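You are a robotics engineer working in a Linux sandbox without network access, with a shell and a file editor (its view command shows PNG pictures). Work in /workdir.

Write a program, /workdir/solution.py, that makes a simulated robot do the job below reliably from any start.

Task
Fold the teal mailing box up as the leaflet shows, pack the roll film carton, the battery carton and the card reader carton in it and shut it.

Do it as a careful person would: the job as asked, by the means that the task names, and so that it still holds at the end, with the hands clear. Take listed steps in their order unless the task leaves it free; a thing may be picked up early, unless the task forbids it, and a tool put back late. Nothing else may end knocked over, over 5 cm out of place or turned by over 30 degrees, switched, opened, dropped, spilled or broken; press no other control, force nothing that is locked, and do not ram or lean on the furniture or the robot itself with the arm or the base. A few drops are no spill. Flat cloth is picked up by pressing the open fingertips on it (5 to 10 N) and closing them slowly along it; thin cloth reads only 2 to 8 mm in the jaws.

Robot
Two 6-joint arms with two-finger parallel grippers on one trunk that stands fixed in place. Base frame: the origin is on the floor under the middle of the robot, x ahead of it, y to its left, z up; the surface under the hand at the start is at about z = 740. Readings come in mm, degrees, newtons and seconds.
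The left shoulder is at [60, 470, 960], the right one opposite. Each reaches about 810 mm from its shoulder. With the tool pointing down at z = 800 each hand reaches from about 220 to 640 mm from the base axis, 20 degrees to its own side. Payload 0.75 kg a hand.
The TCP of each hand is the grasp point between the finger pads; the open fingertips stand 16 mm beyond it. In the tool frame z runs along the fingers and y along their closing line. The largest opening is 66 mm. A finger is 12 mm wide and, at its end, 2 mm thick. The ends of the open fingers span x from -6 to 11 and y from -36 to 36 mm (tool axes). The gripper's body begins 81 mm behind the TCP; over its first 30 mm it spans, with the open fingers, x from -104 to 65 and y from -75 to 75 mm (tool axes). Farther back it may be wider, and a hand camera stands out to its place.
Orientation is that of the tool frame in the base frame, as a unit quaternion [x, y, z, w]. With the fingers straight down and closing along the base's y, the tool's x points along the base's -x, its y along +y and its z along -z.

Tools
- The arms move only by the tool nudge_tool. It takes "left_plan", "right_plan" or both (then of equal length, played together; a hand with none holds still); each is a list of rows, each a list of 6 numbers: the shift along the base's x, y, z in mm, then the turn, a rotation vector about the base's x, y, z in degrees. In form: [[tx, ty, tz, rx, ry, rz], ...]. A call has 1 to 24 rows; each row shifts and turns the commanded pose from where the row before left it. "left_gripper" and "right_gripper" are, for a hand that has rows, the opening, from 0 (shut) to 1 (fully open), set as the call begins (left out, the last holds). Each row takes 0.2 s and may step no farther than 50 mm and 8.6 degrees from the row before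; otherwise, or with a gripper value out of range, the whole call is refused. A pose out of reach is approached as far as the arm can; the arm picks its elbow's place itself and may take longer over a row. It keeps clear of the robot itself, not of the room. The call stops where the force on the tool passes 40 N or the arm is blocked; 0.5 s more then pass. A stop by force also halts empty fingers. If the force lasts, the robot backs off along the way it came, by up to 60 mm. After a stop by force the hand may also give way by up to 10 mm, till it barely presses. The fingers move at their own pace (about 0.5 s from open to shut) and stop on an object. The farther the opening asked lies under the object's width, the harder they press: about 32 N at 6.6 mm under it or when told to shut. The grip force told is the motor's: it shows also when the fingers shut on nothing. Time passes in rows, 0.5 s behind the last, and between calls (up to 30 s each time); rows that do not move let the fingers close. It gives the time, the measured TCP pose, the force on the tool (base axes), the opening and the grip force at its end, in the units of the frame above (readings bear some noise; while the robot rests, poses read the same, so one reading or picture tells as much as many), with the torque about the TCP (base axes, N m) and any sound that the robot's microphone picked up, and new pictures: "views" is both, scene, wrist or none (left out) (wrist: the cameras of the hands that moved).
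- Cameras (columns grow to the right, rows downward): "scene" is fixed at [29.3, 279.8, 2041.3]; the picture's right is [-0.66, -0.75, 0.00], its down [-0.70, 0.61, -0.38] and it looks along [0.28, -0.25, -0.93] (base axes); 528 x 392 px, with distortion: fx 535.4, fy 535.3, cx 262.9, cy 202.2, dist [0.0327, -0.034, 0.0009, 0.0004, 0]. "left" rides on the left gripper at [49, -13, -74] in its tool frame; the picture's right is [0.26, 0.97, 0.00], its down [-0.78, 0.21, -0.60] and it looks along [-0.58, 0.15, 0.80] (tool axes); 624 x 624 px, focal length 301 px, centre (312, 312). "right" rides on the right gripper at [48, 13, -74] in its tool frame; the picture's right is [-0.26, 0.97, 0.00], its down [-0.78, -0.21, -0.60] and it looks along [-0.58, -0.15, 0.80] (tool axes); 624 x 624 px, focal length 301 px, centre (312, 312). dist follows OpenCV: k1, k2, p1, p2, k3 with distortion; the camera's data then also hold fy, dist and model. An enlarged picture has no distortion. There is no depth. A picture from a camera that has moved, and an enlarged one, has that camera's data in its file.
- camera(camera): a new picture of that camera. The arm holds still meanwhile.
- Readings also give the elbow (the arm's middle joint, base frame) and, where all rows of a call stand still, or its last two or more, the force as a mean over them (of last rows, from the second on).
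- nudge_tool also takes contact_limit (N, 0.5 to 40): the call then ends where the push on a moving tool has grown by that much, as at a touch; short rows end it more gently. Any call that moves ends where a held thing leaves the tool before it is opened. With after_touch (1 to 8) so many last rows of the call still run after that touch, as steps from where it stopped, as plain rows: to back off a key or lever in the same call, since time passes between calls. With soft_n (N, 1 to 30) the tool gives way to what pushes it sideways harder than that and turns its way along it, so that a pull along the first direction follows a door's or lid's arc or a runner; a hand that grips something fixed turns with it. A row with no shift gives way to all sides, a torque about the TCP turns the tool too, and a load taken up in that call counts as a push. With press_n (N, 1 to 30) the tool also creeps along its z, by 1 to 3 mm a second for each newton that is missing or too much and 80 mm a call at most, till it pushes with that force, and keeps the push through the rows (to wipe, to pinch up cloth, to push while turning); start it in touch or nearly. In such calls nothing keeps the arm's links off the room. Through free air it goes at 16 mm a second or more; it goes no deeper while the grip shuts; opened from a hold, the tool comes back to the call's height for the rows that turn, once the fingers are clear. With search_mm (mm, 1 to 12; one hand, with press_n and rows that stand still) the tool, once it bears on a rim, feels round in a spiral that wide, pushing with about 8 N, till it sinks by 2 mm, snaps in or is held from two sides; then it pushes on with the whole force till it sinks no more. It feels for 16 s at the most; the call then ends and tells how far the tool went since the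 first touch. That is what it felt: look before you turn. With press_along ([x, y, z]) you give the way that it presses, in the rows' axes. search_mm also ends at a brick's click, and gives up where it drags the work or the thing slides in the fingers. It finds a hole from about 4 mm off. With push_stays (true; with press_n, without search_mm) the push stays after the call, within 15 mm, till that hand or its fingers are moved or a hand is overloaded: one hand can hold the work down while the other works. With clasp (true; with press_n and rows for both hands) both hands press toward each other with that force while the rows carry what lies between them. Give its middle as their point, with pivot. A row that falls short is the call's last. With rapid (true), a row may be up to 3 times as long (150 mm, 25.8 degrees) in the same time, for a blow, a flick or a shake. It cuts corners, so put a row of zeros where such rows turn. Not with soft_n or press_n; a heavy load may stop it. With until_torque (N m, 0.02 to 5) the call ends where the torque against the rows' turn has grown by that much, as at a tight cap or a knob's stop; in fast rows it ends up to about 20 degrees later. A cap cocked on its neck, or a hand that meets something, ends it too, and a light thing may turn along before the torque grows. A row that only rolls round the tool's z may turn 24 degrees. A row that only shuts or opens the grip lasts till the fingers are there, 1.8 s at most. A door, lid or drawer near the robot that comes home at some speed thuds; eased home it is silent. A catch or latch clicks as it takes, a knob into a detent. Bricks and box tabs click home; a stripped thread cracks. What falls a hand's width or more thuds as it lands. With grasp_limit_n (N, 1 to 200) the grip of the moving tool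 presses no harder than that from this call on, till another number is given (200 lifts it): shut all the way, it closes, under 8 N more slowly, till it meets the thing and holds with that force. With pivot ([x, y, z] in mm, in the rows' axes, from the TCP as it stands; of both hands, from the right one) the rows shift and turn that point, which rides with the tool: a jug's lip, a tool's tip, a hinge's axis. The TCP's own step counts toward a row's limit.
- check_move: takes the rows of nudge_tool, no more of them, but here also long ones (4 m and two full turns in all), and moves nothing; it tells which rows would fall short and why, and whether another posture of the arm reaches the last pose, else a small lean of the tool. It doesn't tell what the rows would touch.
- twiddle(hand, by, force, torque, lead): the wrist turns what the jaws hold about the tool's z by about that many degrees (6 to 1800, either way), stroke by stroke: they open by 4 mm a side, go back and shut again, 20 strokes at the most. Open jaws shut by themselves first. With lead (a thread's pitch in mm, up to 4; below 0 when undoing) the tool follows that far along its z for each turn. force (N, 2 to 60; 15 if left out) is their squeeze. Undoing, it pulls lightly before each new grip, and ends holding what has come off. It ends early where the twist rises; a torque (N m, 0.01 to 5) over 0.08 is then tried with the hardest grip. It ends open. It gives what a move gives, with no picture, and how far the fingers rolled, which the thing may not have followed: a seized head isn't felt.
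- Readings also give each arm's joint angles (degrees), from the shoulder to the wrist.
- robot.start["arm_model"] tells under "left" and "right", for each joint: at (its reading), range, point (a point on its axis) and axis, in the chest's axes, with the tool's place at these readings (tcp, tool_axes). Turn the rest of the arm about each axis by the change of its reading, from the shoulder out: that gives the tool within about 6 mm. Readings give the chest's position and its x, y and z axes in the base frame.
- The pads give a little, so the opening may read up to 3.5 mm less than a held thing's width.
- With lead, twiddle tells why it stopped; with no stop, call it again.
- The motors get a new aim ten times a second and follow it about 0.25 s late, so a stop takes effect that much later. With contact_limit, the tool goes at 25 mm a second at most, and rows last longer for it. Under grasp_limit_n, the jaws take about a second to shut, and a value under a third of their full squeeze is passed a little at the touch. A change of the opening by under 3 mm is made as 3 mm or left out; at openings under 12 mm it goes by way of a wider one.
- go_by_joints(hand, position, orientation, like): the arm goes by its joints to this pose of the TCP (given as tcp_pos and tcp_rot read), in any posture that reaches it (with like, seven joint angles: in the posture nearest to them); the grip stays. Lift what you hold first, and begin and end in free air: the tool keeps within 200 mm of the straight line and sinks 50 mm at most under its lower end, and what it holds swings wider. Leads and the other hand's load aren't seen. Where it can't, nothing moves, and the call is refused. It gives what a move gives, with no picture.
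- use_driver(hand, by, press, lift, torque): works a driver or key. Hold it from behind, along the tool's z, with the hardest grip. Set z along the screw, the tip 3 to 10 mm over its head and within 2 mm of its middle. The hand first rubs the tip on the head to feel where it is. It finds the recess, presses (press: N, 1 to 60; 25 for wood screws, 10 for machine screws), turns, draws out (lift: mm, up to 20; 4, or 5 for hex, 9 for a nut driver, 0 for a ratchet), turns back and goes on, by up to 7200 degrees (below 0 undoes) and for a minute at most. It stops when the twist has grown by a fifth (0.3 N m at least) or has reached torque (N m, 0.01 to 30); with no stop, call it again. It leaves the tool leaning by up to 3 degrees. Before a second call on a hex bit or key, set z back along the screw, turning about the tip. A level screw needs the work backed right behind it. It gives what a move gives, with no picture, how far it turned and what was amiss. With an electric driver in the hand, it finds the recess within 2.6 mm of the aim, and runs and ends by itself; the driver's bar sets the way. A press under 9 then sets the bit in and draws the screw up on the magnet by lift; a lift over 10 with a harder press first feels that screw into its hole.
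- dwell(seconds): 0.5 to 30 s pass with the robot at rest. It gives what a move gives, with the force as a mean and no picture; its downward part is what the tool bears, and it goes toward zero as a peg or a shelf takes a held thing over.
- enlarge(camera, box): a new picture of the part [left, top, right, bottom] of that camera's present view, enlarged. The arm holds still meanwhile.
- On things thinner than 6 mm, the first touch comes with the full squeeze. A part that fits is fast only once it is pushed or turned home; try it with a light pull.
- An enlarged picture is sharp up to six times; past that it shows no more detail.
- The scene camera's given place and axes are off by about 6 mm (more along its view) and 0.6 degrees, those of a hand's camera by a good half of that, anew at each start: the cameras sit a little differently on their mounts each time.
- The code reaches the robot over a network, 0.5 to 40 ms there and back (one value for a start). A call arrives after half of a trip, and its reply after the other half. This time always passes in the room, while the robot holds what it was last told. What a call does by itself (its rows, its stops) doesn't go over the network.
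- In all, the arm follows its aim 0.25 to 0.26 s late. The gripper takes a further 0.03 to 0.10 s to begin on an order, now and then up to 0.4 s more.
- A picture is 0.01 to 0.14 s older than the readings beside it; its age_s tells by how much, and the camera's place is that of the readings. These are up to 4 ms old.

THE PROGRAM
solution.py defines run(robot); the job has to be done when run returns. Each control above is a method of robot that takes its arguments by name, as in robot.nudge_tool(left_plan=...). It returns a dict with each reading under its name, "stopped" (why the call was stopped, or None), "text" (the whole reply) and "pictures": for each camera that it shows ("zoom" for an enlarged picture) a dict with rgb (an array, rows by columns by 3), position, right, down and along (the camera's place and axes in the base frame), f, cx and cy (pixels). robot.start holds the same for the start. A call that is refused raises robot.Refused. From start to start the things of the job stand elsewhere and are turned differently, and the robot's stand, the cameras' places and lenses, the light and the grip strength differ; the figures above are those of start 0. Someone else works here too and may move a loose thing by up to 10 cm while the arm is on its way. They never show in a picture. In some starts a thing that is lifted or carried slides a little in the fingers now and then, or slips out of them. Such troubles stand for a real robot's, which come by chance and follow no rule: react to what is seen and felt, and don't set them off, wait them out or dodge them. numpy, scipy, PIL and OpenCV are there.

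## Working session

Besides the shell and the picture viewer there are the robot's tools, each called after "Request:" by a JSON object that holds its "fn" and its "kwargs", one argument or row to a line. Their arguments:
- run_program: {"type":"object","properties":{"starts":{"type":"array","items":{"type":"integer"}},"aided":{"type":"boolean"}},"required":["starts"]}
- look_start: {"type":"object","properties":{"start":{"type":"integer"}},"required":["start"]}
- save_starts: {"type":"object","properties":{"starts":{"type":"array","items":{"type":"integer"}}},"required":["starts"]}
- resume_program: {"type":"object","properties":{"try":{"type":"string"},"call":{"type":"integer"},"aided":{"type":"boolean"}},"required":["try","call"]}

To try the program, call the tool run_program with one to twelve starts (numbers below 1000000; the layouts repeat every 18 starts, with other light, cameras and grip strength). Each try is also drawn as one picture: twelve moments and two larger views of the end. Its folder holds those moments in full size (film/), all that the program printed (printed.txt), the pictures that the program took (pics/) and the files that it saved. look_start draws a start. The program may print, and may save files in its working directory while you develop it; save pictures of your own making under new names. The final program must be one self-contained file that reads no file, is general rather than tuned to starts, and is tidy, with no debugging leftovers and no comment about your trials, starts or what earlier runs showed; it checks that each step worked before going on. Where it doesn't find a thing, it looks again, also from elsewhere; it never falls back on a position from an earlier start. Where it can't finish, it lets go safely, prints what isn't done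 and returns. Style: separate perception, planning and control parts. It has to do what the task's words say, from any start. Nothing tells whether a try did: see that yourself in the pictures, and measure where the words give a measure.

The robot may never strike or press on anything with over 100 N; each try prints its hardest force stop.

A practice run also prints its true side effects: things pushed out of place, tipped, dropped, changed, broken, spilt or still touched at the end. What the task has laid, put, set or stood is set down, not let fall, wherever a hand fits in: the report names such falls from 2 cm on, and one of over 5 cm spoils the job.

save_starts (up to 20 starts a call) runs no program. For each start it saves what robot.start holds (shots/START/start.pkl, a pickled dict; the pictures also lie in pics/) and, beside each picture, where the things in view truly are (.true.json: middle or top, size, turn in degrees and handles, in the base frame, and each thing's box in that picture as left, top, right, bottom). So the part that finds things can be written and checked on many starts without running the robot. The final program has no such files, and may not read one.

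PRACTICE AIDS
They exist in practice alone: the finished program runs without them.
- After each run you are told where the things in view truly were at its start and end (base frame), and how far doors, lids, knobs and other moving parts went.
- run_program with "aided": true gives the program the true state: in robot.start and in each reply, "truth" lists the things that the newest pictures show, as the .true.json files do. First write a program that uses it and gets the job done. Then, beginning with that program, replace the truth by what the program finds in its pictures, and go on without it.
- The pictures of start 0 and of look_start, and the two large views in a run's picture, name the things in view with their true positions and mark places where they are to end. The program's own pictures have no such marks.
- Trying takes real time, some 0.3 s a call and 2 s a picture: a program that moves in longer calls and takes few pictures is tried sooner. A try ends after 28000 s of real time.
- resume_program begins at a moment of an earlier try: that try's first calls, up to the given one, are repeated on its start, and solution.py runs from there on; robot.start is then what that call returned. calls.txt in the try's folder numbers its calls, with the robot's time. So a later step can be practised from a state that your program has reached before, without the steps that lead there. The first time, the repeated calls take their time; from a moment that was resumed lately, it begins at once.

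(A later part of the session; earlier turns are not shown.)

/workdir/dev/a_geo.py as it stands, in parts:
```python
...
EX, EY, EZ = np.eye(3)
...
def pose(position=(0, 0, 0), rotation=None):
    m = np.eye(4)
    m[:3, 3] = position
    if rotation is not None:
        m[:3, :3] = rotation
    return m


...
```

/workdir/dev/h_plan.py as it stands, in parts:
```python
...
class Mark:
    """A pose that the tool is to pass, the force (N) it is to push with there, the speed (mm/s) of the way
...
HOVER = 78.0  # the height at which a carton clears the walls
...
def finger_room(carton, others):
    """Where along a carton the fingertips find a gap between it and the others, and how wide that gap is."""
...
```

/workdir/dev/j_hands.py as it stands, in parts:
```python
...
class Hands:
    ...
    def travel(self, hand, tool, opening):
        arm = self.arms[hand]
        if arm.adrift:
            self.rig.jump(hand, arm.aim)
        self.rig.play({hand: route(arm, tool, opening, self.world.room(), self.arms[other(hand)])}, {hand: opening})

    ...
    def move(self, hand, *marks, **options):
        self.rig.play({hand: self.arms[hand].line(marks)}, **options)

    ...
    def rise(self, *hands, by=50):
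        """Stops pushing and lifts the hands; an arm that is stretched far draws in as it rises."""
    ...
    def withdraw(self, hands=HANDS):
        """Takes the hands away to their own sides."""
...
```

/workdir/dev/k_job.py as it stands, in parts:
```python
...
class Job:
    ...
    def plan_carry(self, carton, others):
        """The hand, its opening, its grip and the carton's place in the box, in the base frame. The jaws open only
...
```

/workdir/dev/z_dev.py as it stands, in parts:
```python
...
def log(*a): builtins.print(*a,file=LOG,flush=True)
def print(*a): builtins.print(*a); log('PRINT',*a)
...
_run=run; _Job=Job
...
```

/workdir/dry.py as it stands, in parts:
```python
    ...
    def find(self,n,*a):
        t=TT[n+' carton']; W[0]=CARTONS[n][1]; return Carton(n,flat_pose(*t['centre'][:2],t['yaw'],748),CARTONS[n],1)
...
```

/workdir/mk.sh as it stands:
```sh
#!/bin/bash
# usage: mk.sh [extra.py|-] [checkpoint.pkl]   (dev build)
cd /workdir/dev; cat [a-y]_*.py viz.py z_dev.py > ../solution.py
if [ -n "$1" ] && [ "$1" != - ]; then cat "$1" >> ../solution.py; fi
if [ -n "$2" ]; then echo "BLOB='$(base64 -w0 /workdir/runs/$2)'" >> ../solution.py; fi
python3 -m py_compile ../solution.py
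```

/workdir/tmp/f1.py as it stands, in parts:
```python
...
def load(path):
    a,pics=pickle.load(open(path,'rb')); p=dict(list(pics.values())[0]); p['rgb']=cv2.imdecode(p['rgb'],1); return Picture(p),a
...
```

```bash
cd /workdir; for s in 59 54 31 57; do echo "--- $s"; grep -E "room|carton |hand fit|in hand|PRINT|== .*(carton)" runs/077_start$s/log.txt | cut -c1-200; done
```

```text
--- 59
PRINT While lifting the left side wall: the edge has slipped out of the fingers
PRINT While lifting the right wing: the edge has slipped out of the fingers
== #504 t=1208 real=1744 packing the roll film carton 1
  #505 carton card reader [ 374.4 -212.7  747.4] 81.1 38.0 c0.93 | T ([369.0, -217.0, 758.0], 81.0, 0)
  #505 carton battery [ 458.9 -226.   747.4] 73.0 42.0 c0.97 | T ([453.0, -231.0, 759.0], 73.0, 0)
  #506 carton roll film [ 541.5 -246.8  747.4] 81.6 28.0 c0.88 | T ([535.0, -252.0, 762.0], 82.0, 0)
  room 0 49.2
  #509 carton roll film [ 542.  -245.7  747.4] 81.9 28.0 c0.90 | T ([535.0, -252.0, 762.0], 82.0, 0)
  #511 carton roll film [ 542.3 -245.5  747.4] 82.0 28.0 c0.90 | T ([535.0, -252.0, 762.0], 82.0, 0)
  hand fit [-8.9 -0.3] -0.8 c0.45
  hand fit [-0.6 -0.4] -0.2 c0.93
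  hand fit [ 7.8 -0.4] -0.2 c0.38
  in hand [0.6 0.  0. ] 1
  #525 carton roll film [332.   80.9 742.4] 179.4 28.0 c0.94 | T ([329.0, 77.0, 757.0], -1.0, 0)
== #527 t=1241 real=1784 packing the battery carton 1
  #528 carton card reader [ 374.4 -212.6  747.4] 81.1 38.0 c0.92 | T ([369.0, -217.0, 758.0], 81.0, 0)
  #529 carton battery [ 459.  -225.9  747.4] 73.0 42.0 c0.97 | T ([453.0, -231.0, 759.0], 73.0, 0)
  room 0 44.8
  #532 carton battery [ 459.2 -225.8  747.4] 72.9 42.0 c0.96 | T ([453.0, -231.0, 759.0], 73.0, 0)
  #534 carton battery [ 459.2 -226.2  747.4] 72.8 42.0 c0.97 | T ([453.0, -231.0, 759.0], 73.0, 0)
  hand fit [-5.4 -0.4] -0.7 c0.45
  hand fit [ 0.4 -0.5] -1.0 c1.00
  hand fit [ 8.3 -0.6] -0.9 c0.39
  in hand [-0.4  0.   0. ] 0
  #548 carton battery [301.7  27.4 742.4] 88.6 42.0 c1.07 | T ([298.0, 24.0, 754.0], 88.0, 0)
== #550 t=1272 real=1825 packing the card reader carton 1
  #552 carton card reader [ 374.5 -212.7  747.4] 81.1 38.0 c0.92 | T ([369.0, -217.0, 758.0], 81.0, 0)
  room 0 99
  #555 carton card reader [ 374.9 -213.5  747.4] 81.0 38.0 c0.95 | T ([369.0, -217.0, 758.0], 81.0, 0)
  #557 carton card reader [ 375.  -213.9  747.4] 81.0 38.0 c0.95 | T ([369.0, -217.0, 758.0], 81.0, 0)
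  hand fit [-4.  -0.3] 1.1 c0.25
  hand fit [ 0.6 -0.1] 0.3 c0.90
  hand fit [ 4.2 -0.1] 0.3 c0.42
  in hand [-0.6  0.   0. ] 0
  #572 carton card reader [362.8  24.7 742.4] 89.2 38.0 c1.09 | T ([358.0, 20.0, 753.0], -91.0, 0)
PRINT The box is folded, packed and shut.
--- 54
PRINT While lifting the left side wall: the edge has slipped out of the fingers
PRINT While lifting the left wing: a move was cut short: stopped in row 7 (left hand): the force on the tool passed its limit at 40 N (the readings are from after the stop); the commanded pose is now 
PRINT While lifting the left wing: the edge has slipped out of the fingers
== #487 t=1108 real=1620 packing the roll film carton 1
  #488 carton battery [ 410.1 -289.8  747.7] 3.7 42.0 c0.95 | T ([411.0, -289.0, 759.0], 3.0, 0)
  #488 carton card reader [ 392.5 -205.8  747.7] 11.6 38.0 c1.03 | T ([394.0, -206.0, 758.0], 11.0, 0)
  #489 carton roll film [ 419.7 -375.3  747.7] 12.6 28.0 c0.87 | T ([421.0, -374.0, 762.0], 12.0, 0)
  room 0 50.0
  #493 carton roll film [ 420.3 -371.8  747.7] 12.4 28.0 c0.95 | T ([421.0, -374.0, 762.0], 12.0, 0)
  #495 carton roll film [ 420.1 -371.9  747.7] 12.4 28.0 c0.97 | T ([421.0, -374.0, 762.0], 12.0, 0)
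  hand fit [-4.1  1.4] 0.8 c0.40
  hand fit [0.8 1.5] 0.2 c0.94
  hand fit [4.  1.5] 1.8 c0.45
  in hand [-0.8  0.   0. ] 4
  #510 carton roll film [341.7  76.9 742.7] -4.8 28.0 c0.95 | T ([344.0, 76.0, 757.0], 175.0, 0)
== #512 t=1150 real=1678 packing the battery carton 1
  #513 carton card reader [ 392.4 -205.8  747.7] 11.7 38.0 c1.03 | T ([394.0, -206.0, 758.0], 11.0, 0)
  #514 carton battery [ 410.2 -289.8  747.7] 3.6 42.0 c0.96 | T ([411.0, -289.0, 759.0], 3.0, 0)
  room 0 45.1
  #517 carton battery [ 410.6 -287.8  747.7] 3.5 42.0 c0.99 | T ([411.0, -289.0, 759.0], 3.0, 0)
  #519 carton battery [ 410.6 -288.2  747.7] 3.5 42.0 c1.00 | T ([411.0, -289.0, 759.0], 3.0, 0)
  hand fit [-7.3 -0.1] -0.9 c0.36
  hand fit [ 0.4 -0. ] -0.3 c0.78
  hand fit [3.9 0.1] -2.4 c0.49
  in hand [-0.4  0.   0. ] 0
  #534 carton battery [305.4  25.8 742.7] 84.7 42.0 c0.86 | T ([307.0, 25.0, 754.0], -95.0, 0)
== #536 t=1184 real=1719 packing the card reader carton 1
  #538 carton card reader [ 392.7 -205.6  747.7] 11.5 38.0 c1.02 | T ([394.0, -206.0, 758.0], 11.0, 0)
  room 0 99
  #542 carton card reader [ 392.9 -204.4  747.7] 11.6 38.0 c0.94 | T ([394.0, -206.0, 758.0], 11.0, 0)
  #544 carton card reader [ 393.  -204.3  747.7] 11.6 38.0 c0.94 | T ([394.0, -206.0, 758.0], 11.0, 0)
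  hand fit [-12.4  -0.8] -0.4 c0.22
  hand fit [ 0.4 -0.1] 0.2 c0.86
  hand fit [ 4.6 -1.1] 3.5 c0.36
  in hand [-0.4  0.   0. ] 0
  #558 carton card reader [366.9  17.  742.7] 84.6 38.0 c1.09 | T ([369.0, 16.0, 753.0], -96.0, 0)
PRINT The box is folded, packed and shut.
--- 31
PRINT While lifting the right side wall: the edge has slipped out of the fingers
PRINT While lifting the right wing: the edge has slipped out of the fingers
== #521 t=1292 real=1807 packing the roll film carton 1
  #522 carton battery [ 421.7 -151.2  747.4] 84.7 42.0 c0.91 | T ([417.0, -155.0, 759.0], 84.0, 0)
  #522 carton card reader [ 336.4 -154.3  747.4] 92.7 38.0 c0.91 | T ([332.0, -159.0, 758.0], 92.0, 0)
  #523 carton roll film [ 506.5 -154.6  747.4] 93.5 28.0 c0.79 | T ([502.0, -159.0, 762.0], 93.0, 0)
  room 0 48.9
  #526 carton roll film [ 508.4 -153.1  747.4] 93.5 28.0 c0.97 | T ([502.0, -159.0, 762.0], 93.0, 0)
  #528 carton roll film [ 479.2 -143.   747.4] 93.2 28.0 c0.82 | T ([474.0, -149.0, 762.0], 93.0, 0)
  room 0 20.6
  #531 carton roll film [ 479.7 -143.7  747.4] 93.2 28.0 c0.97 | T ([474.0, -149.0, 762.0], 93.0, 0)
  #533 carton roll film [ 479.7 -143.9  747.4] 93.3 28.0 c0.97 | T ([474.0, -149.0, 762.0], 93.0, 0)
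  hand fit [-11.3   1. ] 0.0 c0.36
  hand fit [5.3 1.2] -1.8 c0.94
  hand fit [5.3 1.2] -1.6 c0.88
  in hand [-5.3  0.   0. ] 0
  #547 carton roll film [347.3  76.4 742.4] -5.2 28.0 c0.97 | T ([346.0, 71.0, 757.0], 174.0, 0)
== #549 t=1329 real=1862 packing the battery carton 1
  #550 carton card reader [ 336.4 -154.3  747.4] 92.6 38.0 c0.91 | T ([332.0, -159.0, 758.0], 92.0, 0)
  #551 carton battery [ 420.7 -150.7  747.4] 84.7 42.0 c0.96 | T ([416.0, -156.0, 759.0], 84.0, 0)
  room 0 43.6
  #554 carton battery [ 422.2 -149.4  747.4] 84.6 42.0 c0.99 | T ([416.0, -156.0, 759.0], 84.0, 0)
  #556 carton battery [ 422.2 -149.2  747.4] 84.7 42.0 c0.99 | T ([416.0, -156.0, 759.0], 84.0, 0)
  hand fit [-9.4 -0.4] 0.2 c0.52
  hand fit [ 0.1 -0.3] -0.8 c1.00
  hand fit [ 6.8 -0.5] -0.5 c0.38
  in hand [-0.1  0.   0. ] 0
  #570 carton battery [310.9  27.9 742.4] 84.1 42.0 c1.06 | T ([308.0, 23.0, 754.0], 83.0, 0)
== #572 t=1360 real=1905 packing the card reader carton 1
  #574 carton card reader [ 336.4 -154.2  747.4] 92.7 38.0 c0.90 | T ([332.0, -159.0, 758.0], 92.0, 0)
  room 0 99
  #577 carton card reader [ 337.9 -154.1  747.4] 92.4 38.0 c1.05 | T ([332.0, -159.0, 758.0], 92.0, 0)
  #579 carton card reader [ 337.9 -154.5  747.4] 92.3 38.0 c0.97 | T ([332.0, -159.0, 758.0], 92.0, 0)
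  hand fit [-5.5 -0.3] 0.4 c0.24
  hand fit [ 0.7 -0.3] 0.1 c0.86
  hand fit [ 4.  -1.2] 3.5 c0.43
  in hand [-0.7  0.   0. ] 0
  #595 carton card reader [371.6  19.7 742.4] 84.7 38.0 c1.09 | T ([368.0, 14.0, 753.0], -96.0, 0)
PRINT The box is folded, packed and shut.
--- 57
PRINT While lifting the left wing: the edge has slipped out of the fingers
== #412 t=946 real=1425 packing the roll film carton 1
  #413 carton card reader [ 375.8 -284.6  747.2] 87.6 38.0 c1.01 | T ([374.0, -284.0, 758.0], 87.0, 0)
  #413 carton battery [ 461.6 -288.2  747.2] 79.2 42.0 c0.94 | T ([459.0, -287.0, 759.0], 79.0, 0)
  #414 carton roll film [ 546.5 -298.6  747.2] 88.8 28.0 c0.90 | T ([544.0, -299.0, 762.0], 88.0, 0)
  room 0 49.3
  #417 carton roll film [ 545.  -300.1  747.2] 88.5 28.0 c0.96 | T ([544.0, -299.0, 762.0], 88.0, 0)
  #419 carton roll film [ 544.7 -299.5  747.2] 88.9 28.0 c0.89 | T ([544.0, -299.0, 762.0], 88.0, 0)
  hand fit [-5.5 -0.8] -0.5 c0.48
  hand fit [ 0.5 -0.9] -1.1 c0.92
  hand fit [ 4.6 -1. ] -1.0 c0.39
  in hand [-0.5  0.   0. ] 2
  #434 carton roll film [337.3  77.5 742.2] 173.7 28.0 c0.97 | T ([337.0, 77.0, 757.0], -6.0, 0)
== #436 t=984 real=1480 packing the battery carton 1
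  #437 carton card reader [ 375.8 -284.6  747.2] 87.7 38.0 c1.01 | T ([374.0, -284.0, 758.0], 87.0, 0)
  #438 carton battery [ 461.7 -288.2  747.2] 79.2 42.0 c0.94 | T ([459.0, -287.0, 759.0], 79.0, 0)
  room 0 45.2
  #441 carton battery [ 460.5 -287.6  747.2] 79.6 42.0 c1.01 | T ([459.0, -287.0, 759.0], 79.0, 0)
  #443 carton battery [ 460.6 -287.4  747.2] 79.6 42.0 c1.02 | T ([459.0, -287.0, 759.0], 79.0, 0)
  hand fit [-7.3 -0.6] 0.4 c0.43
  hand fit [ 0.4 -0.5] 0.5 c0.98
  hand fit [ 7.1 -0.5] -0.8 c0.39
  in hand [-0.4  0.   0. ] 4
  #458 carton battery [303.4  27.1 742.2] 84.9 42.0 c1.03 | T ([303.0, 27.0, 754.0], 85.0, 0)
== #460 t=1018 real=1527 packing the card reader carton 1
  #462 carton card reader [ 375.7 -284.5  747.2] 87.6 38.0 c0.99 | T ([374.0, -284.0, 758.0], 87.0, 0)
  room 0 99
  #465 carton card reader [ 375.3 -284.1  747.2] 87.6 38.0 c1.00 | T ([374.0, -284.0, 758.0], 87.0, 0)
  #467 carton card reader [ 375.3 -283.9  747.2] 87.8 38.0 c0.95 | T ([374.0, -284.0, 758.0], 87.0, 0)
  hand fit [-4.9 -1.6] 8.4 c0.24
  hand fit [ 0.8 -0.1] 0.4 c1.02
  hand fit [3.9 0.1] -1.1 c0.38
  in hand [-0.8  0.   0. ] 0
  #483 carton card reader [365.7  20.2 742.2] 84.7 38.0 c1.09 | T ([365.0, 20.0, 753.0], -96.0, 0)
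PRINT The box is folded, packed and shut.
```

```bash
cd /workdir && grep -n -B14 -A8 "passed its limit" runs/077_start54/log.txt | cut -c1-230
```

```text
223-  #345 press_harder R[-1 44 5] e[-2 -1 0] F[3 2 28] o0.0 T 335 47 13 front=90 inner=92 earBL=73 earFL=90 sideL=89 earBR=72 earFR=90 sideR=89 top=87
224-  #347 fold L[20 208 13] e[4 1 -1] F[5 -2 24] o63.8 T 334 47 14 front=90 inner=92 earBL=73 sideL=89 earBR=72 wingR=172 sideR=89 top=87
225-  #348 ease L[57 209 43] e[-0 3 -0] F[-7 6 3] o64.4 T 334 47 14 front=90 inner=92 earBL=73 sideL=89 earBR=72 wingR=92 sideR=89 top=87
226-  #351 fit 0.93 as 0.03 box [333.3  49.1] 14.0 front=88 top=86 inner=94 sideL=90 earFL=90 earBL=73 sideR=91 wingR=92 earFR=90 earBR=72 | T 335 48 14 earBR=72 wingR=91
227-== #351 t=796 real=1244 sliding the box 0 (array([345.,  60.]), -20)
228-  worth 8.7
229-  worth 16.0
230-  #354 grip R[1 -66 43] e[1 2 5] F[4 3 4] o36.0 T 335 48 14 front=90 inner=92 earBL=73 earFL=90 sideL=89 earBR=72 earFR=90 sideR=89 top=87
231-  #355 grip R[-0 -67 39] e[-0 1 0] F[4 3 5] o8.9 T 334 50 14 front=90 inner=94 earBL=73 earFL=90 sideL=89 earBR=72 earFR=90 sideR=89 top=87
232-  #356 slide R[-25 -48 40] e[-1 1 1] F[-9 -9 1] o8.9 T 344 60 -19 front=90 inner=94 earBL=73 earFL=90 sideL=89 earBR=72 earFR=90 sideR=89 top=87
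233-  #357 ease R[-26 -48 77] e[-2 1 1] F[-2 -2 -6] o35.9 T 344 61 -19 front=90 inner=94 earBL=73 earFL=90 sideL=89 earBR=72 earFR=90 sideR=89 top=85
234-  #359 fit 0.89 as 0.02 box [342.5  61.5] -18.8 front=88 top=86 inner=94 sideL=90 earFL=90 earBL=73 sideR=90 wingR=92 earFR=90 earBR=73 | T 344 61 -19 earBL=73 wingR=91
235-== #359 t=814 real=1262 lifting the left wing 1
236-  worth 15.2
237:  #362 !! stopped in row 7 (left hand): the force on the tool passed its limit at 40 N (the readings are from after the stop); the commanded pose is now the measured one
238-  #362 shove L[-105 212 4] e[-9 2 1] F[2 0 2] o66.0 T 344 61 -19 inner=94 earBL=73 earFL=90 sideL=89 earBR=72 wingR=91 sideR=89
239:PRINT While lifting the left wing: a move was cut short: stopped in row 7 (left hand): the force on the tool passed its limit at 40 N (the readings are from after the stop); the commanded pose is now the measured one
240-  #363  L[-105 212 5] e[0 0 0] F[1 0 1] o65.6 T 344 61 -19 inner=94 earBL=73 earFL=90 sideL=89 earBR=72 wingR=91 sideR=89
241-  #368 fit 0.91 as 0.02 box [342.5  61.6] -18.8 front=88 top=86 inner=94 sideL=90 earFL=90 earBL=73 sideR=90 wingR=92 earFR=90 earBR=73 | T 344 61 -19 earBL=73 wingR=91
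242-== #368 t=830 real=1275 lifting the left wing 2
243-  worth 15.2
244-  #371 shove L[-95 210 4] e[1 0 1] F[-8 3 4] o52.8 T 346 58 -20 inner=94 earBL=73 earFL=90 sideL=89 earBR=72 wingR=91 sideR=89
245-  #372 press L[-96 210 3] e[1 -0 -0] F[-8 2 18] o52.8 T 346 58 -20 inner=94 earBL=73 earFL=90 sideL=89 earBR=72 wingR=91 sideR=89
246-  #373 pinch L[-96 210 3] e[-1 -0 -0] F[-13 2 19] o51.8 T 346 58 -20 inner=94 earBL=73 earFL=90 sideL=89 earBR=72 wingR=91 sideR=89
247-  #374 lift L[-83 212 10] e[1 2 -12] F[-11 3 4] o0.0 T 351 58 -19 inner=94 earBL=73 earFL=90 wingL=6 sideL=89 earBR=72 wingR=91 sideR=89
```

```bash
cd /workdir && grep -n "def levers" -A48 dev/h_plan.py; grep -n "def lever" -A45 dev/k_job.py; python3 - <<'E'
import pickle,numpy as np
np.set_printoptions(precision=1,suppress=True,linewidth=200)
C=pickle.load(open('runs/077_start54/log.pkl','rb'))
for i in (360,361,362,369,370,371):
    n,kw,r,_=C[i-1]
    print(i,n,{k:(np.array(v) if 'plan' in k else v) for k,v in kw.items()}); print(r['text'][:700])
E
```

```text
402:def levers(name, press=21):
403-    """Strokes that lift a panel's edge off the table. One fingertip slides over the table till it shoves the edge,
404-    and the other then presses on the card just inside the crease. The jaws pinch and the hand rocks over, the
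405-    fingertip's lower corner leading. All along it pushes toward the crease, so that the squeeze bears on the edge."""
406-    frame, inset, shove = crease_frame({}, name), 5 if name == "inner" else 8, 5
407-    span = int(WIDTHS[name] + inset)
408-    for (cost, along, axes, side, lean), highest in product(across_crease(name), (46, 41)):
409-        def rocked(rock, span, back=0.0, height=0.0, down=0.0, inward=0.0, **more):
410-            turned = frame[:3, :3] @ turn(EX * rock) @ turn(EZ * -5 * np.sign(lean)) @ axes
411-            pivot = apply(frame, (along, -inset - shove - back, CARD / 2 + height))
412-            push = -down * EZ - inward * frame[:3, 1]
413-            return Mark(placed(pivot, turned, lowest_tip(turned, span, -side)), push, **more)
414-
415-        lifts = [rocked(highest * share, span - 4, 2 * share, 0, press, 7, speed=30)
416-                 for share in (0, 0.1, 0.25, 0.4, 0.6, 0.8, 1)]
417-        yield Stroke(span, cost + (46 - highest) / 2,
418-                     shove=[rocked(-5, span, -13, 15), rocked(-5, span, -13, 2, 2, speed=40),
419-                            rocked(-5, span, 0, 2, 2, 4, speed=25)],
420-                     press=[rocked(-2.5, span, 0, 0, press, 4)],
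421-                     pinch=[rocked(-2.5, span - 2, 0, 0, press, 5, speed=10, opening=0)] * 2,
422-                     lift=lifts, ease=[rocked(highest - 5, span - 5, 1, 0, 4, speed=30)],
423-                     back=[rocked(highest - 10, span + 4, 0, 5, opening=span + 4)] * 2
424-                     + [rocked(15, span + 4, -4, 14, opening=span + 4)])
425-
426-
427-def folds(angles, name, deepest, opening=64):
428-    """Strokes in which the outer finger's inner face gets behind a panel's raised edge, takes it all the way and
429-    lets it come back."""
430-    frame, first = crease_frame(angles, name), 12 if angles[name] < 45 else angles[name] - 10
431-    for cost, along, axes, side, _ in across_crease(name):
432-        axes = frame[:3, :3] @ turn(EX * -11) @ axes
433-
434-        def behind(angle, beyond=0.0, depth=9.0):
435-            slant = min(angle + 17, 90)
436-            radius = WIDTHS[name] + beyond - depth * sind(slant)
437-            point = on_arc(frame, angle, radius, along, -CARD / 2 - depth * cosd(slant))
438-            return placed(point, axes, lowest_tip(axes, opening, side))
439-
440-        yield Stroke(opening, cost,
441-                     fold=[Mark(behind(first, 9 * (first < 30)), speed=80), Mark(behind(first + 1), speed=60)]
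442-                     + [Mark(behind(a), 5 * normal_at(frame, a) - 3 * radial_at(frame, a), 80)
443-                        for a in np.linspace(first + 9, deepest, max(int(deepest - first) // 12, 2))]
444-                     + [Mark(behind(deepest), -18 * EZ)] * 2 * (deepest > 160),
445-                     ease=[Mark(behind(a)) for a in np.arange(deepest - 18, 0.59 * deepest - 35, -18)])
446-
447-
448-FRONT = ("front", "top", "inner")
449-
450-
360 nudge_tool {'left_plan': array([[  0. ,   0. ,  -0. ,  -0. ,   0. ,  -0. ],
       [ 11. , -10.8, -19.2,   1.1,   1. ,   5.7],
       [  7.3, -10.7, -12.9,   1.2,  -0.3,   5.9],
       [  6.3, -11.7, -13.1,   1.1,  -0.6,   5.7],
       [  5.1, -12.5, -13.3,   1. ,  -0.8,   5.6],
       [  3.9, -13.3, -13.4,   0.9,  -1.1,   5.4],
       [  2.6, -13.9, -13.5,   0.7,  -1.3,   5.3],
       [  1.2, -14.5, -13.7,   0.6,  -1.4,   5.2],
       [ -0.2, -14.8, -13.8,   0.3,  -1.6,   5.1],
       [ -1.8, -15.1, -13.8,   0.1,  -1.6,   4.9],
       [ -3.3, -15.2, -13.9,  -0.1,  -1.7,   4.8],
       [ -4.9, -15.1, -14. ,  -0.4,  -1.7,   4.7],
       [ -6.5, -14.9, -14. ,  -0.6,  -1.6,   4.7],
       [ -8.1, -14.5, -14. ,  -0.8,  -1.6,   4.6],
       [ -9.7, -13.9, -14. ,  -1. ,  -1.4,   4.5],
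       [ -0.1,  -0.2, -16.6,  -0. ,   0. ,  -0. ],
       [ -0.1,  -0.2, -16.6,  -0. ,   0. ,  -0. ]]), 'left_gripper': 0.803030303030303}
t: 819.5
left_tcp_pos: [306.9, 293.5, 772.4]
left_tcp_rot: [-0.631, 0.768, 0.018, 0.109]
left_force: [0.8, -1.0, 4.4]
left_torque: [0.26, 0.15, 0.06]
left_opening: 53.4
left_gripper_force: 0.0
left_joint angles: [43.8, 18.3, 0.0, 131.3, -23.5, 33.2, 142.6]
left_elbow: [169.1, 366.1, 1226.2]
right_tcp_pos: [300.4, -482.7, 999.2]
right_tcp_rot: [0.042, 0.999, -0.01, 0.003]
right_force: [6.5, 0.2, 1.4]
right_torque: [0.05, -0.12, -0.03]
right_opening: 35.9
right_gripper_force: 0.1
right_joint angles: [-2.1, -21.4, 0.0, 123.4, -1.1, 77.7, 2.9]
right_elbow: [5.9, -468.1, 1261.1]
left joints allow a turn about the tool's z of: [320.0, -30.0]
chest position: [-0.1, 0.0, 960.1]
chest axes: [[1.0, 0.
361 enlarge {'camera': 'scene', 'box': [78, 186, 288, 353]}
2.36 times; it has an f, cx and cy of its own
362 nudge_tool {'left_plan': array([[-0. , -0. ,  0. ,  0. ,  0. , -0. ],
       [-0.3,  0.1, -6.9,  0. ,  0.1,  0. ],
       [-0.3,  0.1, -6.9,  0. ,  0.1,  0. ],
       [ 7.4, -1.9,  1.6, -0. , -0.2,  0.2],
       [ 5.1, -2. ,  0.5, -0.1, -0.2, -0.1],
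       [ 5.1, -2. ,  0.6, -0.1, -0.2, -0.1],
       [ 0. ,  0. ,  0. ,  0. ,  0. ,  0. ]])}
t: 821.6
left_tcp_pos: [311.7, 291.4, 759.8]
left_tcp_rot: [-0.625, 0.772, 0.029, 0.11]
left_force: [2.4, -0.5, 1.9]
left_torque: [-0.09, 0.07, -0.05]
left_opening: 66.0
left_gripper_force: 0.0
left_joint angles: [43.7, 21.6, 0.0, 129.5, -24.3, 32.9, 142.5]
left_elbow: [180.0, 355.0, 1216.8]
right_tcp_pos: [300.1, -482.7, 999.1]
right_tcp_rot: [0.042, 0.999, -0.01, 0.003]
right_force: [0.4, -0.7, 0.5]
right_torque: [-0.03, 0.01, 0.02]
right_opening: 35.9
right_gripper_force: 0.0
right_joint angles: [-2.1, -21.4, 0.0, 123.4, -1.1, 77.7, 2.9]
right_elbow: [5.9, -468.1, 1261.1]
left joints allow a turn about the tool's z of: [310.0, -30.0]
chest position: [-0.1, 0.0, 960.1]
chest axes: [[1.0, -
369 nudge_tool {'left_plan': array([[  0. ,   0. ,   0. ,  -0. ,  -0. ,   0. ],
       [  7.5, -10.2, -23.2,   1.3,   1.8,   6. ],
       [  7.3, -10.7, -12.9,   1.2,  -0.3,   5.9],
       [  6.3, -11.7, -13.1,   1.1,  -0.6,   5.7],
       [  5.1, -12.5, -13.3,   1. ,  -0.8,   5.6],
       [  3.9, -13.3, -13.4,   0.9,  -1.1,   5.4],
       [  2.6, -13.9, -13.5,   0.7,  -1.3,   5.3],
       [  1.2, -14.4, -13.7,   0.6,  -1.4,   5.2],
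       [ -0.2, -14.8, -13.8,   0.3,  -1.6,   5.1],
       [ -1.8, -15.1, -13.8,   0.1,  -1.6,   4.9],
       [ -3.3, -15.2, -13.9,  -0.1,  -1.7,   4.8],
       [ -4.9, -15.1, -14. ,  -0.4,  -1.7,   4.7],
       [ -6.5, -14.9, -14. ,  -0.6,  -1.6,   4.7],
       [ -8.1, -14.5, -14. ,  -0.8,  -1.6,   4.6],
       [ -9.7, -13.9, -14. ,  -1. ,  -1.4,   4.5],
       [ -0.1,  -0.2, -16.6,  -0. ,   0. ,  -0. ],
       [ -0.1,  -0.2, -16.6,  -0. ,   0. ,  -0. ]]), 'left_gripper': 0.803030303030303}
t: 834.9
left_tcp_pos: [307.4, 290.3, 774.6]
left_tcp_rot: [-0.631, 0.768, 0.017, 0.108]
left_force: [2.6, -1.3, 4.8]
left_torque: [0.22, 0.16, 0.13]
left_opening: 52.7
left_gripper_force: 0.0
left_joint angles: [44.1, 18.1, 0.0, 130.9, -23.0, 33.7, 142.5]
left_elbow: [167.9, 366.1, 1227.0]
right_tcp_pos: [302.7, -484.8, 992.5]
right_tcp_rot: [0.044, 0.999, -0.009, 0.0]
right_force: [-0.7, 0.6, 2.9]
right_torque: [-0.04, 0.19, -0.04]
right_opening: 35.9
right_gripper_force: 0.1
right_joint angles: [-2.6, -20.4, 0.0, 123.8, -1.1, 76.6, 2.5]
right_elbow: [10.9, -468.1, 1262.0]
left joints allow a turn about the tool's z of: [320.0, -30.0]
chest position: [-0.1, 0.0, 960.1]
chest axes: [[1.0, 0
370 enlarge {'camera': 'scene', 'box': [78, 186, 288, 354]}
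2.35 times; it has an f, cx and cy of its own
371 nudge_tool {'left_plan': array([[ 0. ,  0. ,  0. ,  0. , -0. ,  0. ],
       [-0.3,  0.1, -6.9,  0. ,  0.1,  0. ],
       [-0.3,  0.1, -6.9,  0. ,  0.1,  0. ],
       [ 7.4, -1.9,  1.6, -0. , -0.2,  0.2],
       [ 5.1, -2. ,  0.5, -0.1, -0.2, -0.1],
       [ 5.1, -2. ,  0.6, -0.1, -0.2, -0.1],
       [ 0. ,  0. ,  0. ,  0. ,  0. ,  0. ]])}
t: 836.9
left_tcp_pos: [320.2, 287.0, 759.9]
left_tcp_rot: [-0.631, 0.768, 0.017, 0.109]
left_force: [-6.9, 5.7, 4.0]
left_torque: [-0.27, -0.11, -0.04]
left_opening: 52.8
left_gripper_force: 0.5
left_joint angles: [43.0, 22.1, 0.0, 128.3, -24.1, 32.2, 142.7]
left_elbow: [182.9, 354.8, 1214.9]
right_tcp_pos: [302.6, -484.8, 992.3]
right_tcp_rot: [0.044, 0.999, -0.009, 0.0]
right_force: [-0.9, 0.5, 2.2]
right_torque: [-0.03, 0.18, -0.03]
right_opening: 35.9
right_gripper_force: 0.1
right_joint angles: [-2.6, -20.4, 0.0, 123.8, -1.1, 76.6, 2.5]
right_elbow: [10.9, -468.1, 1262.0]
left joints allow a turn about the tool's z of: [310.0, -30.0]
chest position: [-0.1, 0.0, 960.1]
chest axes: [[1.0
```

```bash
cd /workdir && grep -l "passed its limit" runs/07[0-7]_start*/printed.txt; grep -h "passed its limit" runs/07[0-7]_start*/printed.txt | cut -c1-150; cat dev/j_hands.py
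```

```text
runs/070_start23/printed.txt
runs/070_start29/printed.txt
runs/070_start31/printed.txt
runs/070_start32/printed.txt
runs/070_start33/printed.txt
runs/074_start42/printed.txt
runs/074_start43/printed.txt
runs/074_start44/printed.txt
runs/074_start46/printed.txt
runs/075_start36/printed.txt
runs/075_start40/printed.txt
runs/075_start44/printed.txt
runs/076_start55/printed.txt
runs/076_start59/printed.txt
runs/077_start54/printed.txt
While raising the front wall: a move was cut short: stopped in row 1 (left hand): the force on the tool passed its limit at 40 N (the readings are fro
While creasing the inner wall: a move was cut short: stopped in row 8 (right hand): the force on the tool passed its limit at 40 N (the readings are f
While packing the roll film carton: a move was cut short: stopped in row 3 (right hand): the force on the tool passed its limit at 40 N (the readings 
While locking the inner wall: a move was cut short: stopped in row 2 (left hand): the force on the tool passed its limit at 46 N (the readings are fro
While locking the inner wall: a move was cut short: stopped in row 3 (left hand): the force on the tool passed its limit at 44 N (the readings are fro
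While squaring the right back ear: a move was cut short: stopped in row 13 (right hand): the force on the tool passed its limit at 40 N (the readings 
While creasing the inner wall: a move was cut short: stopped in row 9 (right hand): the force on the tool passed its limit at 40 N (the readings are f
While lifting the left wing: a move was cut short: stopped in row 7 (left hand): the force on the tool passed its limit at 40 N (the readings are from
While lifting the right side wall: a move was cut short: stopped in row 17 (left hand): the force on the tool passed its limit at 40 N (the readings a
While lifting the left side wall: a move was cut short: stopped in row 15 (left hand): the force on the tool passed its limit at 40 N (the readings ar
While lifting the left wing: a move was cut short: stopped in row 7 (left hand): the force on the tool passed its limit at 40 N (the readings are from
While raising the front wall: a move was cut short: stopped in row 1 (left hand): the force on the tool passed its limit at 40 N (the readings are fro
While squaring the right back ear: a move was cut short: stopped in row 14 (right hand): the force on the tool passed its limit at 40 N (the readings 
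While lifting the left wing: a move was cut short: stopped in row 7 (left hand): the force on the tool passed its limit at 40 N (the readings are from
While squaring the right back ear: a move was cut short: stopped in row 14 (right hand): the force on the tool passed its limit at 40 N (the readings 
While squaring the right back ear: a move was cut short: stopped in row 14 (right hand): the force on the tool passed its limit at 40 N (the readings 
While lifting the left side wall: a move was cut short: stopped in row 16 (left hand): the force on the tool passed its limit at 40 N (the readings ar
While lifting the left wing: a move was cut short: stopped in row 7 (left hand): the force on the tool passed its limit at 40 N (the readings are from
def other(hand):
    return HANDS[1 - HANDS.index(hand)]


class Hands:
    """Chooses strokes for the two hands and moves the hands along them."""

    def __init__(self, rig, world):
        self.rig, self.world, self.arms = rig, world, rig.arms
        eye = vec(*rig.robot.start["pictures"]["scene"]["position"])
        self.parked = {hand: parking(arm, eye) for hand, arm in self.arms.items()}

    def team(self, work, *helps):
        """The working hand, its stroke, and the other hand's stroke for each of its jobs. Each argument gives
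        the strokes that an arm has to choose from."""
        best, box, room = (-np.inf,), self.world.box, self.world.room()
        for hand, arm in self.arms.items():
            helper = self.arms[other(hand)]
            choices = rated(arm, work(arm), box, room)
            if choices:
                worth, *strokes = best_team(choices, *(rated(helper, job(helper), box, room) for job in helps))
                best = max(best, (worth, hand, *strokes), key=lambda choice: choice[0])
        if best[0] == -np.inf:
            raise Trouble("the hands find no way to share the work")
        return best[1:]

    def beside(self, hand, strokes, busy=Stroke(0), *runs):
        """The best of these strokes for one hand while the other stays where it is or goes on with its stroke."""
        partner, box = self.arms[other(hand)], self.world.box
        tools = [partner.tool] + [mark.tool for mark in busy.marks(box, *runs)]
        staying = ENOUGH, Stroke(0), swept(tools, round(partner.opening))
        stroke = best_pair([staying], rated(self.arms[hand], strokes, box, self.world.room()))[2]
        if stroke is None:
            raise Trouble(f"there is no room for the {hand} hand")
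        return stroke

    def height(self, hand):
        """How high the fingertips are over the table."""
        return float(apply(self.arms[hand].tool, (3, 0, 16))[2] - self.world.box[2, 3])

    def lag(self, hand):
        """How far the hand is from where it is aimed."""
        return (self.arms[hand].tool - self.arms[hand].aimed_tool)[:3, 3]

    def holding(self, spots):
        return lambda arm: holds(arm, self.world.box, spots)

    def travel(self, hand, tool, opening):
        arm = self.arms[hand]
        if arm.adrift:
            self.rig.jump(hand, arm.aim)
        self.rig.play({hand: route(arm, tool, opening, self.world.room(), self.arms[other(hand)])}, {hand: opening})

    def reach(self, hand, stroke):
        """Brings a hand through free air to where a stroke begins."""
        self.travel(hand, stroke.marks(self.world.box)[0].tool, stroke.opening)

    def move(self, hand, *marks, **options):
        self.rig.play({hand: self.arms[hand].line(marks)}, **options)

    def perform(self, hand, stroke, *runs, **options):
        for opening, marks in groupby(stroke.marks(self.world.box, *runs), lambda mark: mark.opening):
            self.move(hand, *marks, openings=None if opening is None else {hand: opening}, **options)

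    def lean_on(self, hand, force, rest=2, **options):
        """The hand stays where it is aimed and pushes with this force, given in the box's frame."""
        self.move(hand, Mark(self.arms[hand].aimed_tool, self.world.box[:3, :3] @ force), rest=rest, **options)

    def freeze(self, hand, force):
        """The hand stays where it has got to and pushes with this force."""
        self.arms[hand].freeze(force)
        self.rig.play({hand: []})

    def press_harder(self, hand, by=8.0, reading=30.0):
        """Presses down harder, but only till the force reads so much: the robot stops at 40 N."""
        arm = self.arms[hand]
        self.move(hand, Mark(arm.aimed_tool, arm.push - np.clip(reading - arm.force, 0, by) * EZ))

    def settle(self, *hands, within=2.0, **options):
        """Pushes against the joints' friction till the hands are, seen from above, where they are aimed."""
        for _ in range(3):
            lags = {hand: self.lag(hand) * (1, 1, 0) for hand in hands}
            if max(map(np.linalg.norm, lags.values())) < within:
                return
            self.rig.play({hand: [(self.arms[hand].aim, self.arms[hand].push - np.clip(0.7 * lag, -6, 6))]
                           for hand, lag in lags.items()}, rest=1, **options)

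    def sink(self, hand):
        """Presses harder, little by little, till the hand is down where it is aimed."""
        arm = self.arms[hand]
        for _ in range(7):
            if self.lag(hand)[2] < 1:
                return
            self.rig.play({hand: [(arm.aim, arm.push - min(1 + 0.6 * self.lag(hand)[2], 3) * EZ)]}, rest=1)

    def rise(self, *hands, by=50):
        """Stops pushing and lifts the hands; an arm that is stretched far draws in as it rises."""
        paths = {}
        for hand in hands:
            arm = self.arms[hand]
            here = arm.aimed_tool
            here[:2, 3] = arm.tool[:2, 3]
            inward = unit(arm.kin.shoulder - here[:3, 3]) * (1, 1, 0)
            tops = [pose(by * (EZ + share * inward)) @ here for share in (0, 0.3, 0.8)]
            top = next((top for top in tops if arm.kin.margin(arm.kin.solve(top, arm.aim)) > 2), here)
            paths[hand] = arm.line([Mark(here), Mark(top)])
        self.rig.play(paths)

    def let_go(self, *hands):
        """Frees the hands from whatever they pinch or press."""
        openings = {hand: self.arms[hand].opening + 22 for hand in hands if self.arms[hand].pinching}
        if openings:
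            self.rig.play({}, openings, rest=2, grasp_limit_n=200)
        self.rise(*hands, by=60)

    def withdraw(self, hands=HANDS):
        """Takes the hands away to their own sides."""
        paths = {}
        for hand in hands:
            arm = self.arms[hand]
            if arm.adrift:
                self.rig.jump(hand, arm.aim)
            if np.abs(arm.aim - self.parked[hand]).max() > 3:
                paths[hand] = route(arm, arm.kin.forward(self.parked[hand]), 0, self.world.room(), None, forced=True)
        if paths:
            self.rig.play(paths)
```

```bash
cd /workdir && cat runs/076_start59/printed.txt | cut -c1-250; ls runs/076_start59 runs/076_start59/pics | tail -42 | tr '\n' ' '; grep -h "passed its limit" -B3 -A1 runs/07[05]_start*/log.txt | grep -A3 -B3 "row 7\|row 14\|row 13" | cut -c1-200 | head -40
```

```text
While lifting the left side wall: a move was cut short: stopped in row 16 (left hand): the force on the tool passed its limit at 40 N (the readings are from after the stop); the commanded pose is now the measured one
While lifting the left wing: the edge has slipped out of the fingers
While lifting the lid flap: the edge has slipped out of the fingers
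While packing the roll film carton: a finger has landed on something
The box is folded, packed and shut.
599_right.json 599_right.png 601_right.json 601_right.png 610_right.json 610_right.png 615_right.json 615_right.png 617_zoom.json 617_zoom.png 618_zoom.json 618_zoom.png 621_right.json 621_right.png 623_right.json 623_right.png 632_right.json 632_right.png 637_right.json 637_right.png 639_zoom.json 639_zoom.png 640_zoom.json 640_zoom.png 644_right.json 644_right.png 646_right.json 646_right.png 656_right.json 656_right.png 661_right.json 661_right.png 663_zoom.json 663_zoom.png 665_zoom.json 665_zoom.png 681_zoom.json 681_zoom.png 684_zoom.json 684_zoom.png 692_zoom.json 692_zoom.png   worth 3.3
  #512 press R[-35 4 5] e[0 -1 1] F[5 10 20] o0.0 T 335 41 0 front=90 inner=99 earBL=74 earFL=90 sideL=89 earBR=73 earFR=90 sideR=89 top=80
  #513 press_harder R[-35 4 5] e[0 -1 0] F[-1 -1 24] o0.0 T 335 41 0 front=90 inner=99 earBL=74 earFL=90 sideL=89 earBR=73 earFR=90 sideR=89 top=80
  #515 !! stopped in row 13 (right hand): the force on the tool passed its limit at 40 N (the readings are from after the stop); the commanded pose is now the measured on
  #515 fold L[60 29 15] e[-16 7 -4] F[6 -5 -2] o0.0 T 346 36 -3 front=90 inner=99 earBL=74 earFL=90 sideL=89 earBR=146 earFR=90 wingR=91 sideR=88 top=80
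PRINT While squaring the right back ear: a move was cut short: stopped in row 13 (right hand): the force on the tool passed its limit at 40 N (the readings are from after the stop); the commanded pose
  #520 fit 0.86 as 0.03 box [351.   23.1] -7.1 front=87 top=86 inner=94 flap=64 sideL=88 wingL=90 earFL=90 earBL=76 sideR=90 wingR=92 earFR=90 earBR=85 | T 355 20 -7 earBL=74 wingL=91 flap=64 wingR=91
--
  #246 press L[1 1 5] e[1 0 -0] F[3 -1 23] o0.0 T 325 116 -8 inner=46 earBL=75 earFL=72 sideL=71 earBR=72 earFR=72 sideR=71
--
  worth 3.7
  #463 press R[-37 6 6] e[-2 1 1] F[1 2 19] o0.0 T 324 45 0 front=90 inner=101 earBL=73 earFL=90 sideL=89 earBR=73 earFR=90 sideR=89 top=78
  #464 press_harder R[-37 5 5] e[-2 1 1] F[3 4 26] o0.0 T 324 45 0 front=90 inner=101 earBL=73 earFL=90 sideL=89 earBR=73 earFR=90 sideR=89 top=78
  #466 !! stopped in row 14 (right hand): the force on the tool passed its limit at 40 N (the readings are from after the stop); the commanded pose is now the measured on
  #466 fold L[72 19 21] e[-4 -4 3] F[2 -2 0] o0.0 T 332 40 -6 front=90 inner=101 earBL=73 earFL=90 sideL=89 earBR=165 earFR=90 wingR=91 sideR=88 top=78
PRINT While squaring the right back ear: a move was cut short: stopped in row 14 (right hand): the force on the tool passed its limit at 40 N (the readings are from after the stop); the commanded pose
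  #471 fit 0.81 as 0.02 box [346.8  33.1] -7.5 front=91 top=86 inner=94 flap=71 sideL=91 wingL=92 earFL=90 earBL=73 sideR=88 wingR=92 earFR=90 earBR=88 | T 343 32 -8 earBL=73 wingL=91 flap=72 wingR=91
--
  #334 fit 0.90 as 0.02 box [343.5  61.7] -18.3 front=87 top=88 inner=92 sideL=89 earFL=90 earBL=75 sideR=89 wingR=92 earFR=90 earBR=73 | T 349 62 -19 wingR=92
== #334 t=743 real=1058 lifting the left wing 1
  worth 15.2
  #337 !! stopped in row 7 (left hand): the force on the tool passed its limit at 40 N (the readings are from after the stop); the commanded pose is now the measured one
  #337 shove L[-106 210 4] e[-10 0 -0] F[-0 -4 11] o54.0 T 349 62 -19 inner=94 earBL=75 earFL=90 sideL=89 earBR=72 wingR=92 sideR=89
PRINT While lifting the left wing: a move was cut short: stopped in row 7 (left hand): the force on the tool passed its limit at 40 N (the readings are from after the stop); the commanded pose is now 
  #342 fit 0.90 as 0.02 box [343.5  61.7] -18.3 front=87 top=89 inner=92 sideL=89 earFL=90 earBL=75 sideR=89 wingR=92 earFR=90 earBR=73 | T 349 62 -19 wingR=92
--
  worth 3.5
  #405 press R[-37 6 6] e[-2 1 1] F[0 1 20] o0.0 T 336 43 0 front=90 inner=97 earBL=75 earFL=90 sideL=89 earBR=72 earFR=90 sideR=89 top=82
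  #406 press_harder R[-38 6 6] e[-2 1 1] F[3 6 29] o0.0 T 336 43 0 front=90 inner=97 earBL=75 earFL=90 sideL=89 earBR=72 earFR=90 sideR=89 top=82
  #408 !! stopped in row 14 (right hand): the force on the tool passed its limit at 40 N (the readings are from after the stop); the commanded pose is now the measured on
  #408 fold L[69 21 23] e[-7 -1 4] F[3 -3 -0] o0.0 T 349 37 -5 front=90 inner=97 earBL=75 earFL=90 sideL=89 earBR=152 earFR=90 wingR=91 sideR=89 top=82
PRINT While squaring the right back ear: a move was cut short: stopped in row 14 (right hand): the force on the tool passed its limit at 40 N (the readings are from after the stop); the commanded pose
  #413 fit 0.83 as 0.02 box [358.5  23.7] -7.6 front=87 top=91 inner=89 flap=51 sideL=89 wingL=90 earFL=90 earBL=75 sideR=89 wingR=92 earFR=90 earBR=73 | T 363 24 -8 wingL=91 flap=52 wingR=91
```

```bash
cd /workdir && ls runs/076_start59/pics/*.png | sed 's/.*\///' | sort -n | tail -32 | head -16 | tr '\n' ' '; cat tile.py; cat dev/viz.py
```

```text
560_zoom.png 570_zoom.png 571_zoom.png 574_right.png 576_right.png 579_right.png 581_right.png 586_zoom.png 588_zoom.png 594_zoom.png 595_zoom.png 599_right.png 601_right.png 610_right.png 615_right.png 617_zoom.png import sys,cv2,numpy as np,glob,os
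# usage: tile.py run cols size names...
run=sorted(glob.glob('/workdir/runs/*'))[-1] if sys.argv[1]=='last' else glob.glob('/workdir/runs/'+sys.argv[1]+'*')[0]
cols=int(sys.argv[2]); S=int(sys.argv[3]); F=[]
for n in sys.argv[4:]:
    F+=sorted(glob.glob(run+'/'+(n if '/' in n or n.endswith('g') else 'pics/'+n+'*.png')))
I=[cv2.imread(f) for f in F]
I=[cv2.resize(m,(S,int(m.shape[0]*S/m.shape[1])),interpolation=cv2.INTER_AREA) for m in I]
rows=[]
for i in range(0,len(I),cols):
    H=max(m.shape[0] for m in I[i:i+cols]); c=np.zeros((H,S*cols,3),np.uint8)
    for j,m in enumerate(I[i:i+cols]):
        c[:m.shape[0],j*S:(j+1)*S]=m; cv2.putText(c,os.path.basename(F[i+j])[:-4],(j*S+4,16),0,0.5,(0,255,255),1,cv2.LINE_AA)
    rows.append(c)
cv2.imwrite('/workdir/tmp/t.png',np.vstack(rows)); print(run,len(F))
def draw_fit(fit,scale=1):
    m=cv2.resize(fit.picture.rgb[:,:,::-1],None,fx=scale,fy=scale).copy()
    if hasattr(fit,'pixels'):
      for p,ok,sh,e in zip(fit.pixels,fit.matched,fit.shown,fit.ends):
        cv2.circle(m,tuple(int(round(x*16)) for x in (p+.5)*scale-.5),20,((0,255,0) if e else (0,255,255)) if ok else ((0,0,255) if sh else (255,0,0)),-1,cv2.LINE_AA,4)
    return m
def tile(I,cols,S,fn='/workdir/tmp/t.png'):
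    I=[cv2.resize(m,(S,int(m.shape[0]*S/m.shape[1])),interpolation=cv2.INTER_AREA) for m in I]
    rows=[]
    for i in range(0,len(I),cols):
        H=max(m.shape[0] for m in I[i:i+cols]); c=np.zeros((H,S*cols,3),np.uint8)
        for j,m in enumerate(I[i:i+cols]): c[:m.shape[0],j*S:(j+1)*S]=m
        rows.append(c)
    cv2.imwrite(fn,np.vstack(rows))
def load_pic(path):
    import json
    c=json.load(open(path[:-4]+'.json')); c['rgb']=cv2.imread(path)[:,:,::-1]; return c
np.set_printoptions(precision=1,suppress=True,linewidth=220)
```

```bash
cd /workdir && python3 tile.py 076_start59 4 400 571 574 576 579 581 588 595 599
```

```text
/workdir/runs/076_start59 8
```

View /workdir/tmp/t.png

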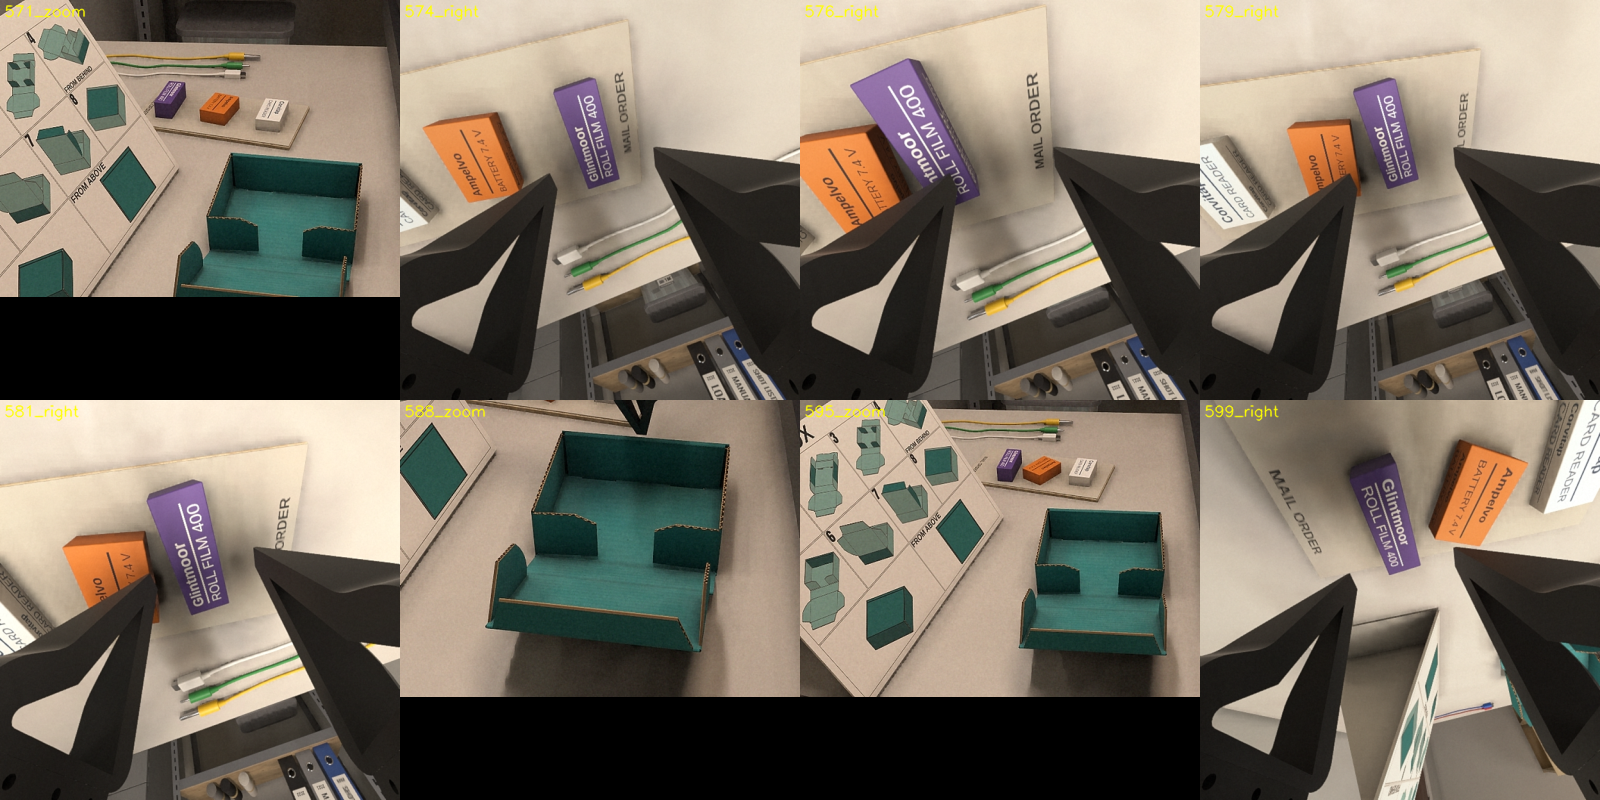

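```bash
cd /workdir && cat > tmp/xgap.py <<'E'

def main(job):
    film=job.eyes.find('roll film',0); bat=job.eyes.find('battery',0)
    d=film.place[:3,3]-bat.place[:3,3]; n=film.place[:3,1]*np.sign(film.place[:3,1]@d)
    space=finger_room(film,[bat])[1]
    hand,opening,grip,goal=job.plan_carry(film,[bat])
    tool=film.place@grip
    start=pose(n*36+6*EZ)@tool
    job.hands.travel(hand,pose(HOVER*EZ)@start,0)
    job.hands.move(hand,Mark(start,speed=60),rest=1)
    job.hands.move(hand,Mark(pose(n*(14+9-(space-8))+6*EZ)@tool,speed=30),rest=1)
    job.hands.move(hand,Mark(pose(n*(14+16-(space-8))+6*EZ)@tool,speed=30),rest=1)
    job.hands.rise(hand); job.hands.withdraw()
    _run(job.rig.robot)
STOP=lambda job,what: what=="shutting the lid"
E
./mk.sh /workdir/tmp/xgap.py 077_start57/ck/412.pkl && echo ok
```

```text
ok
```

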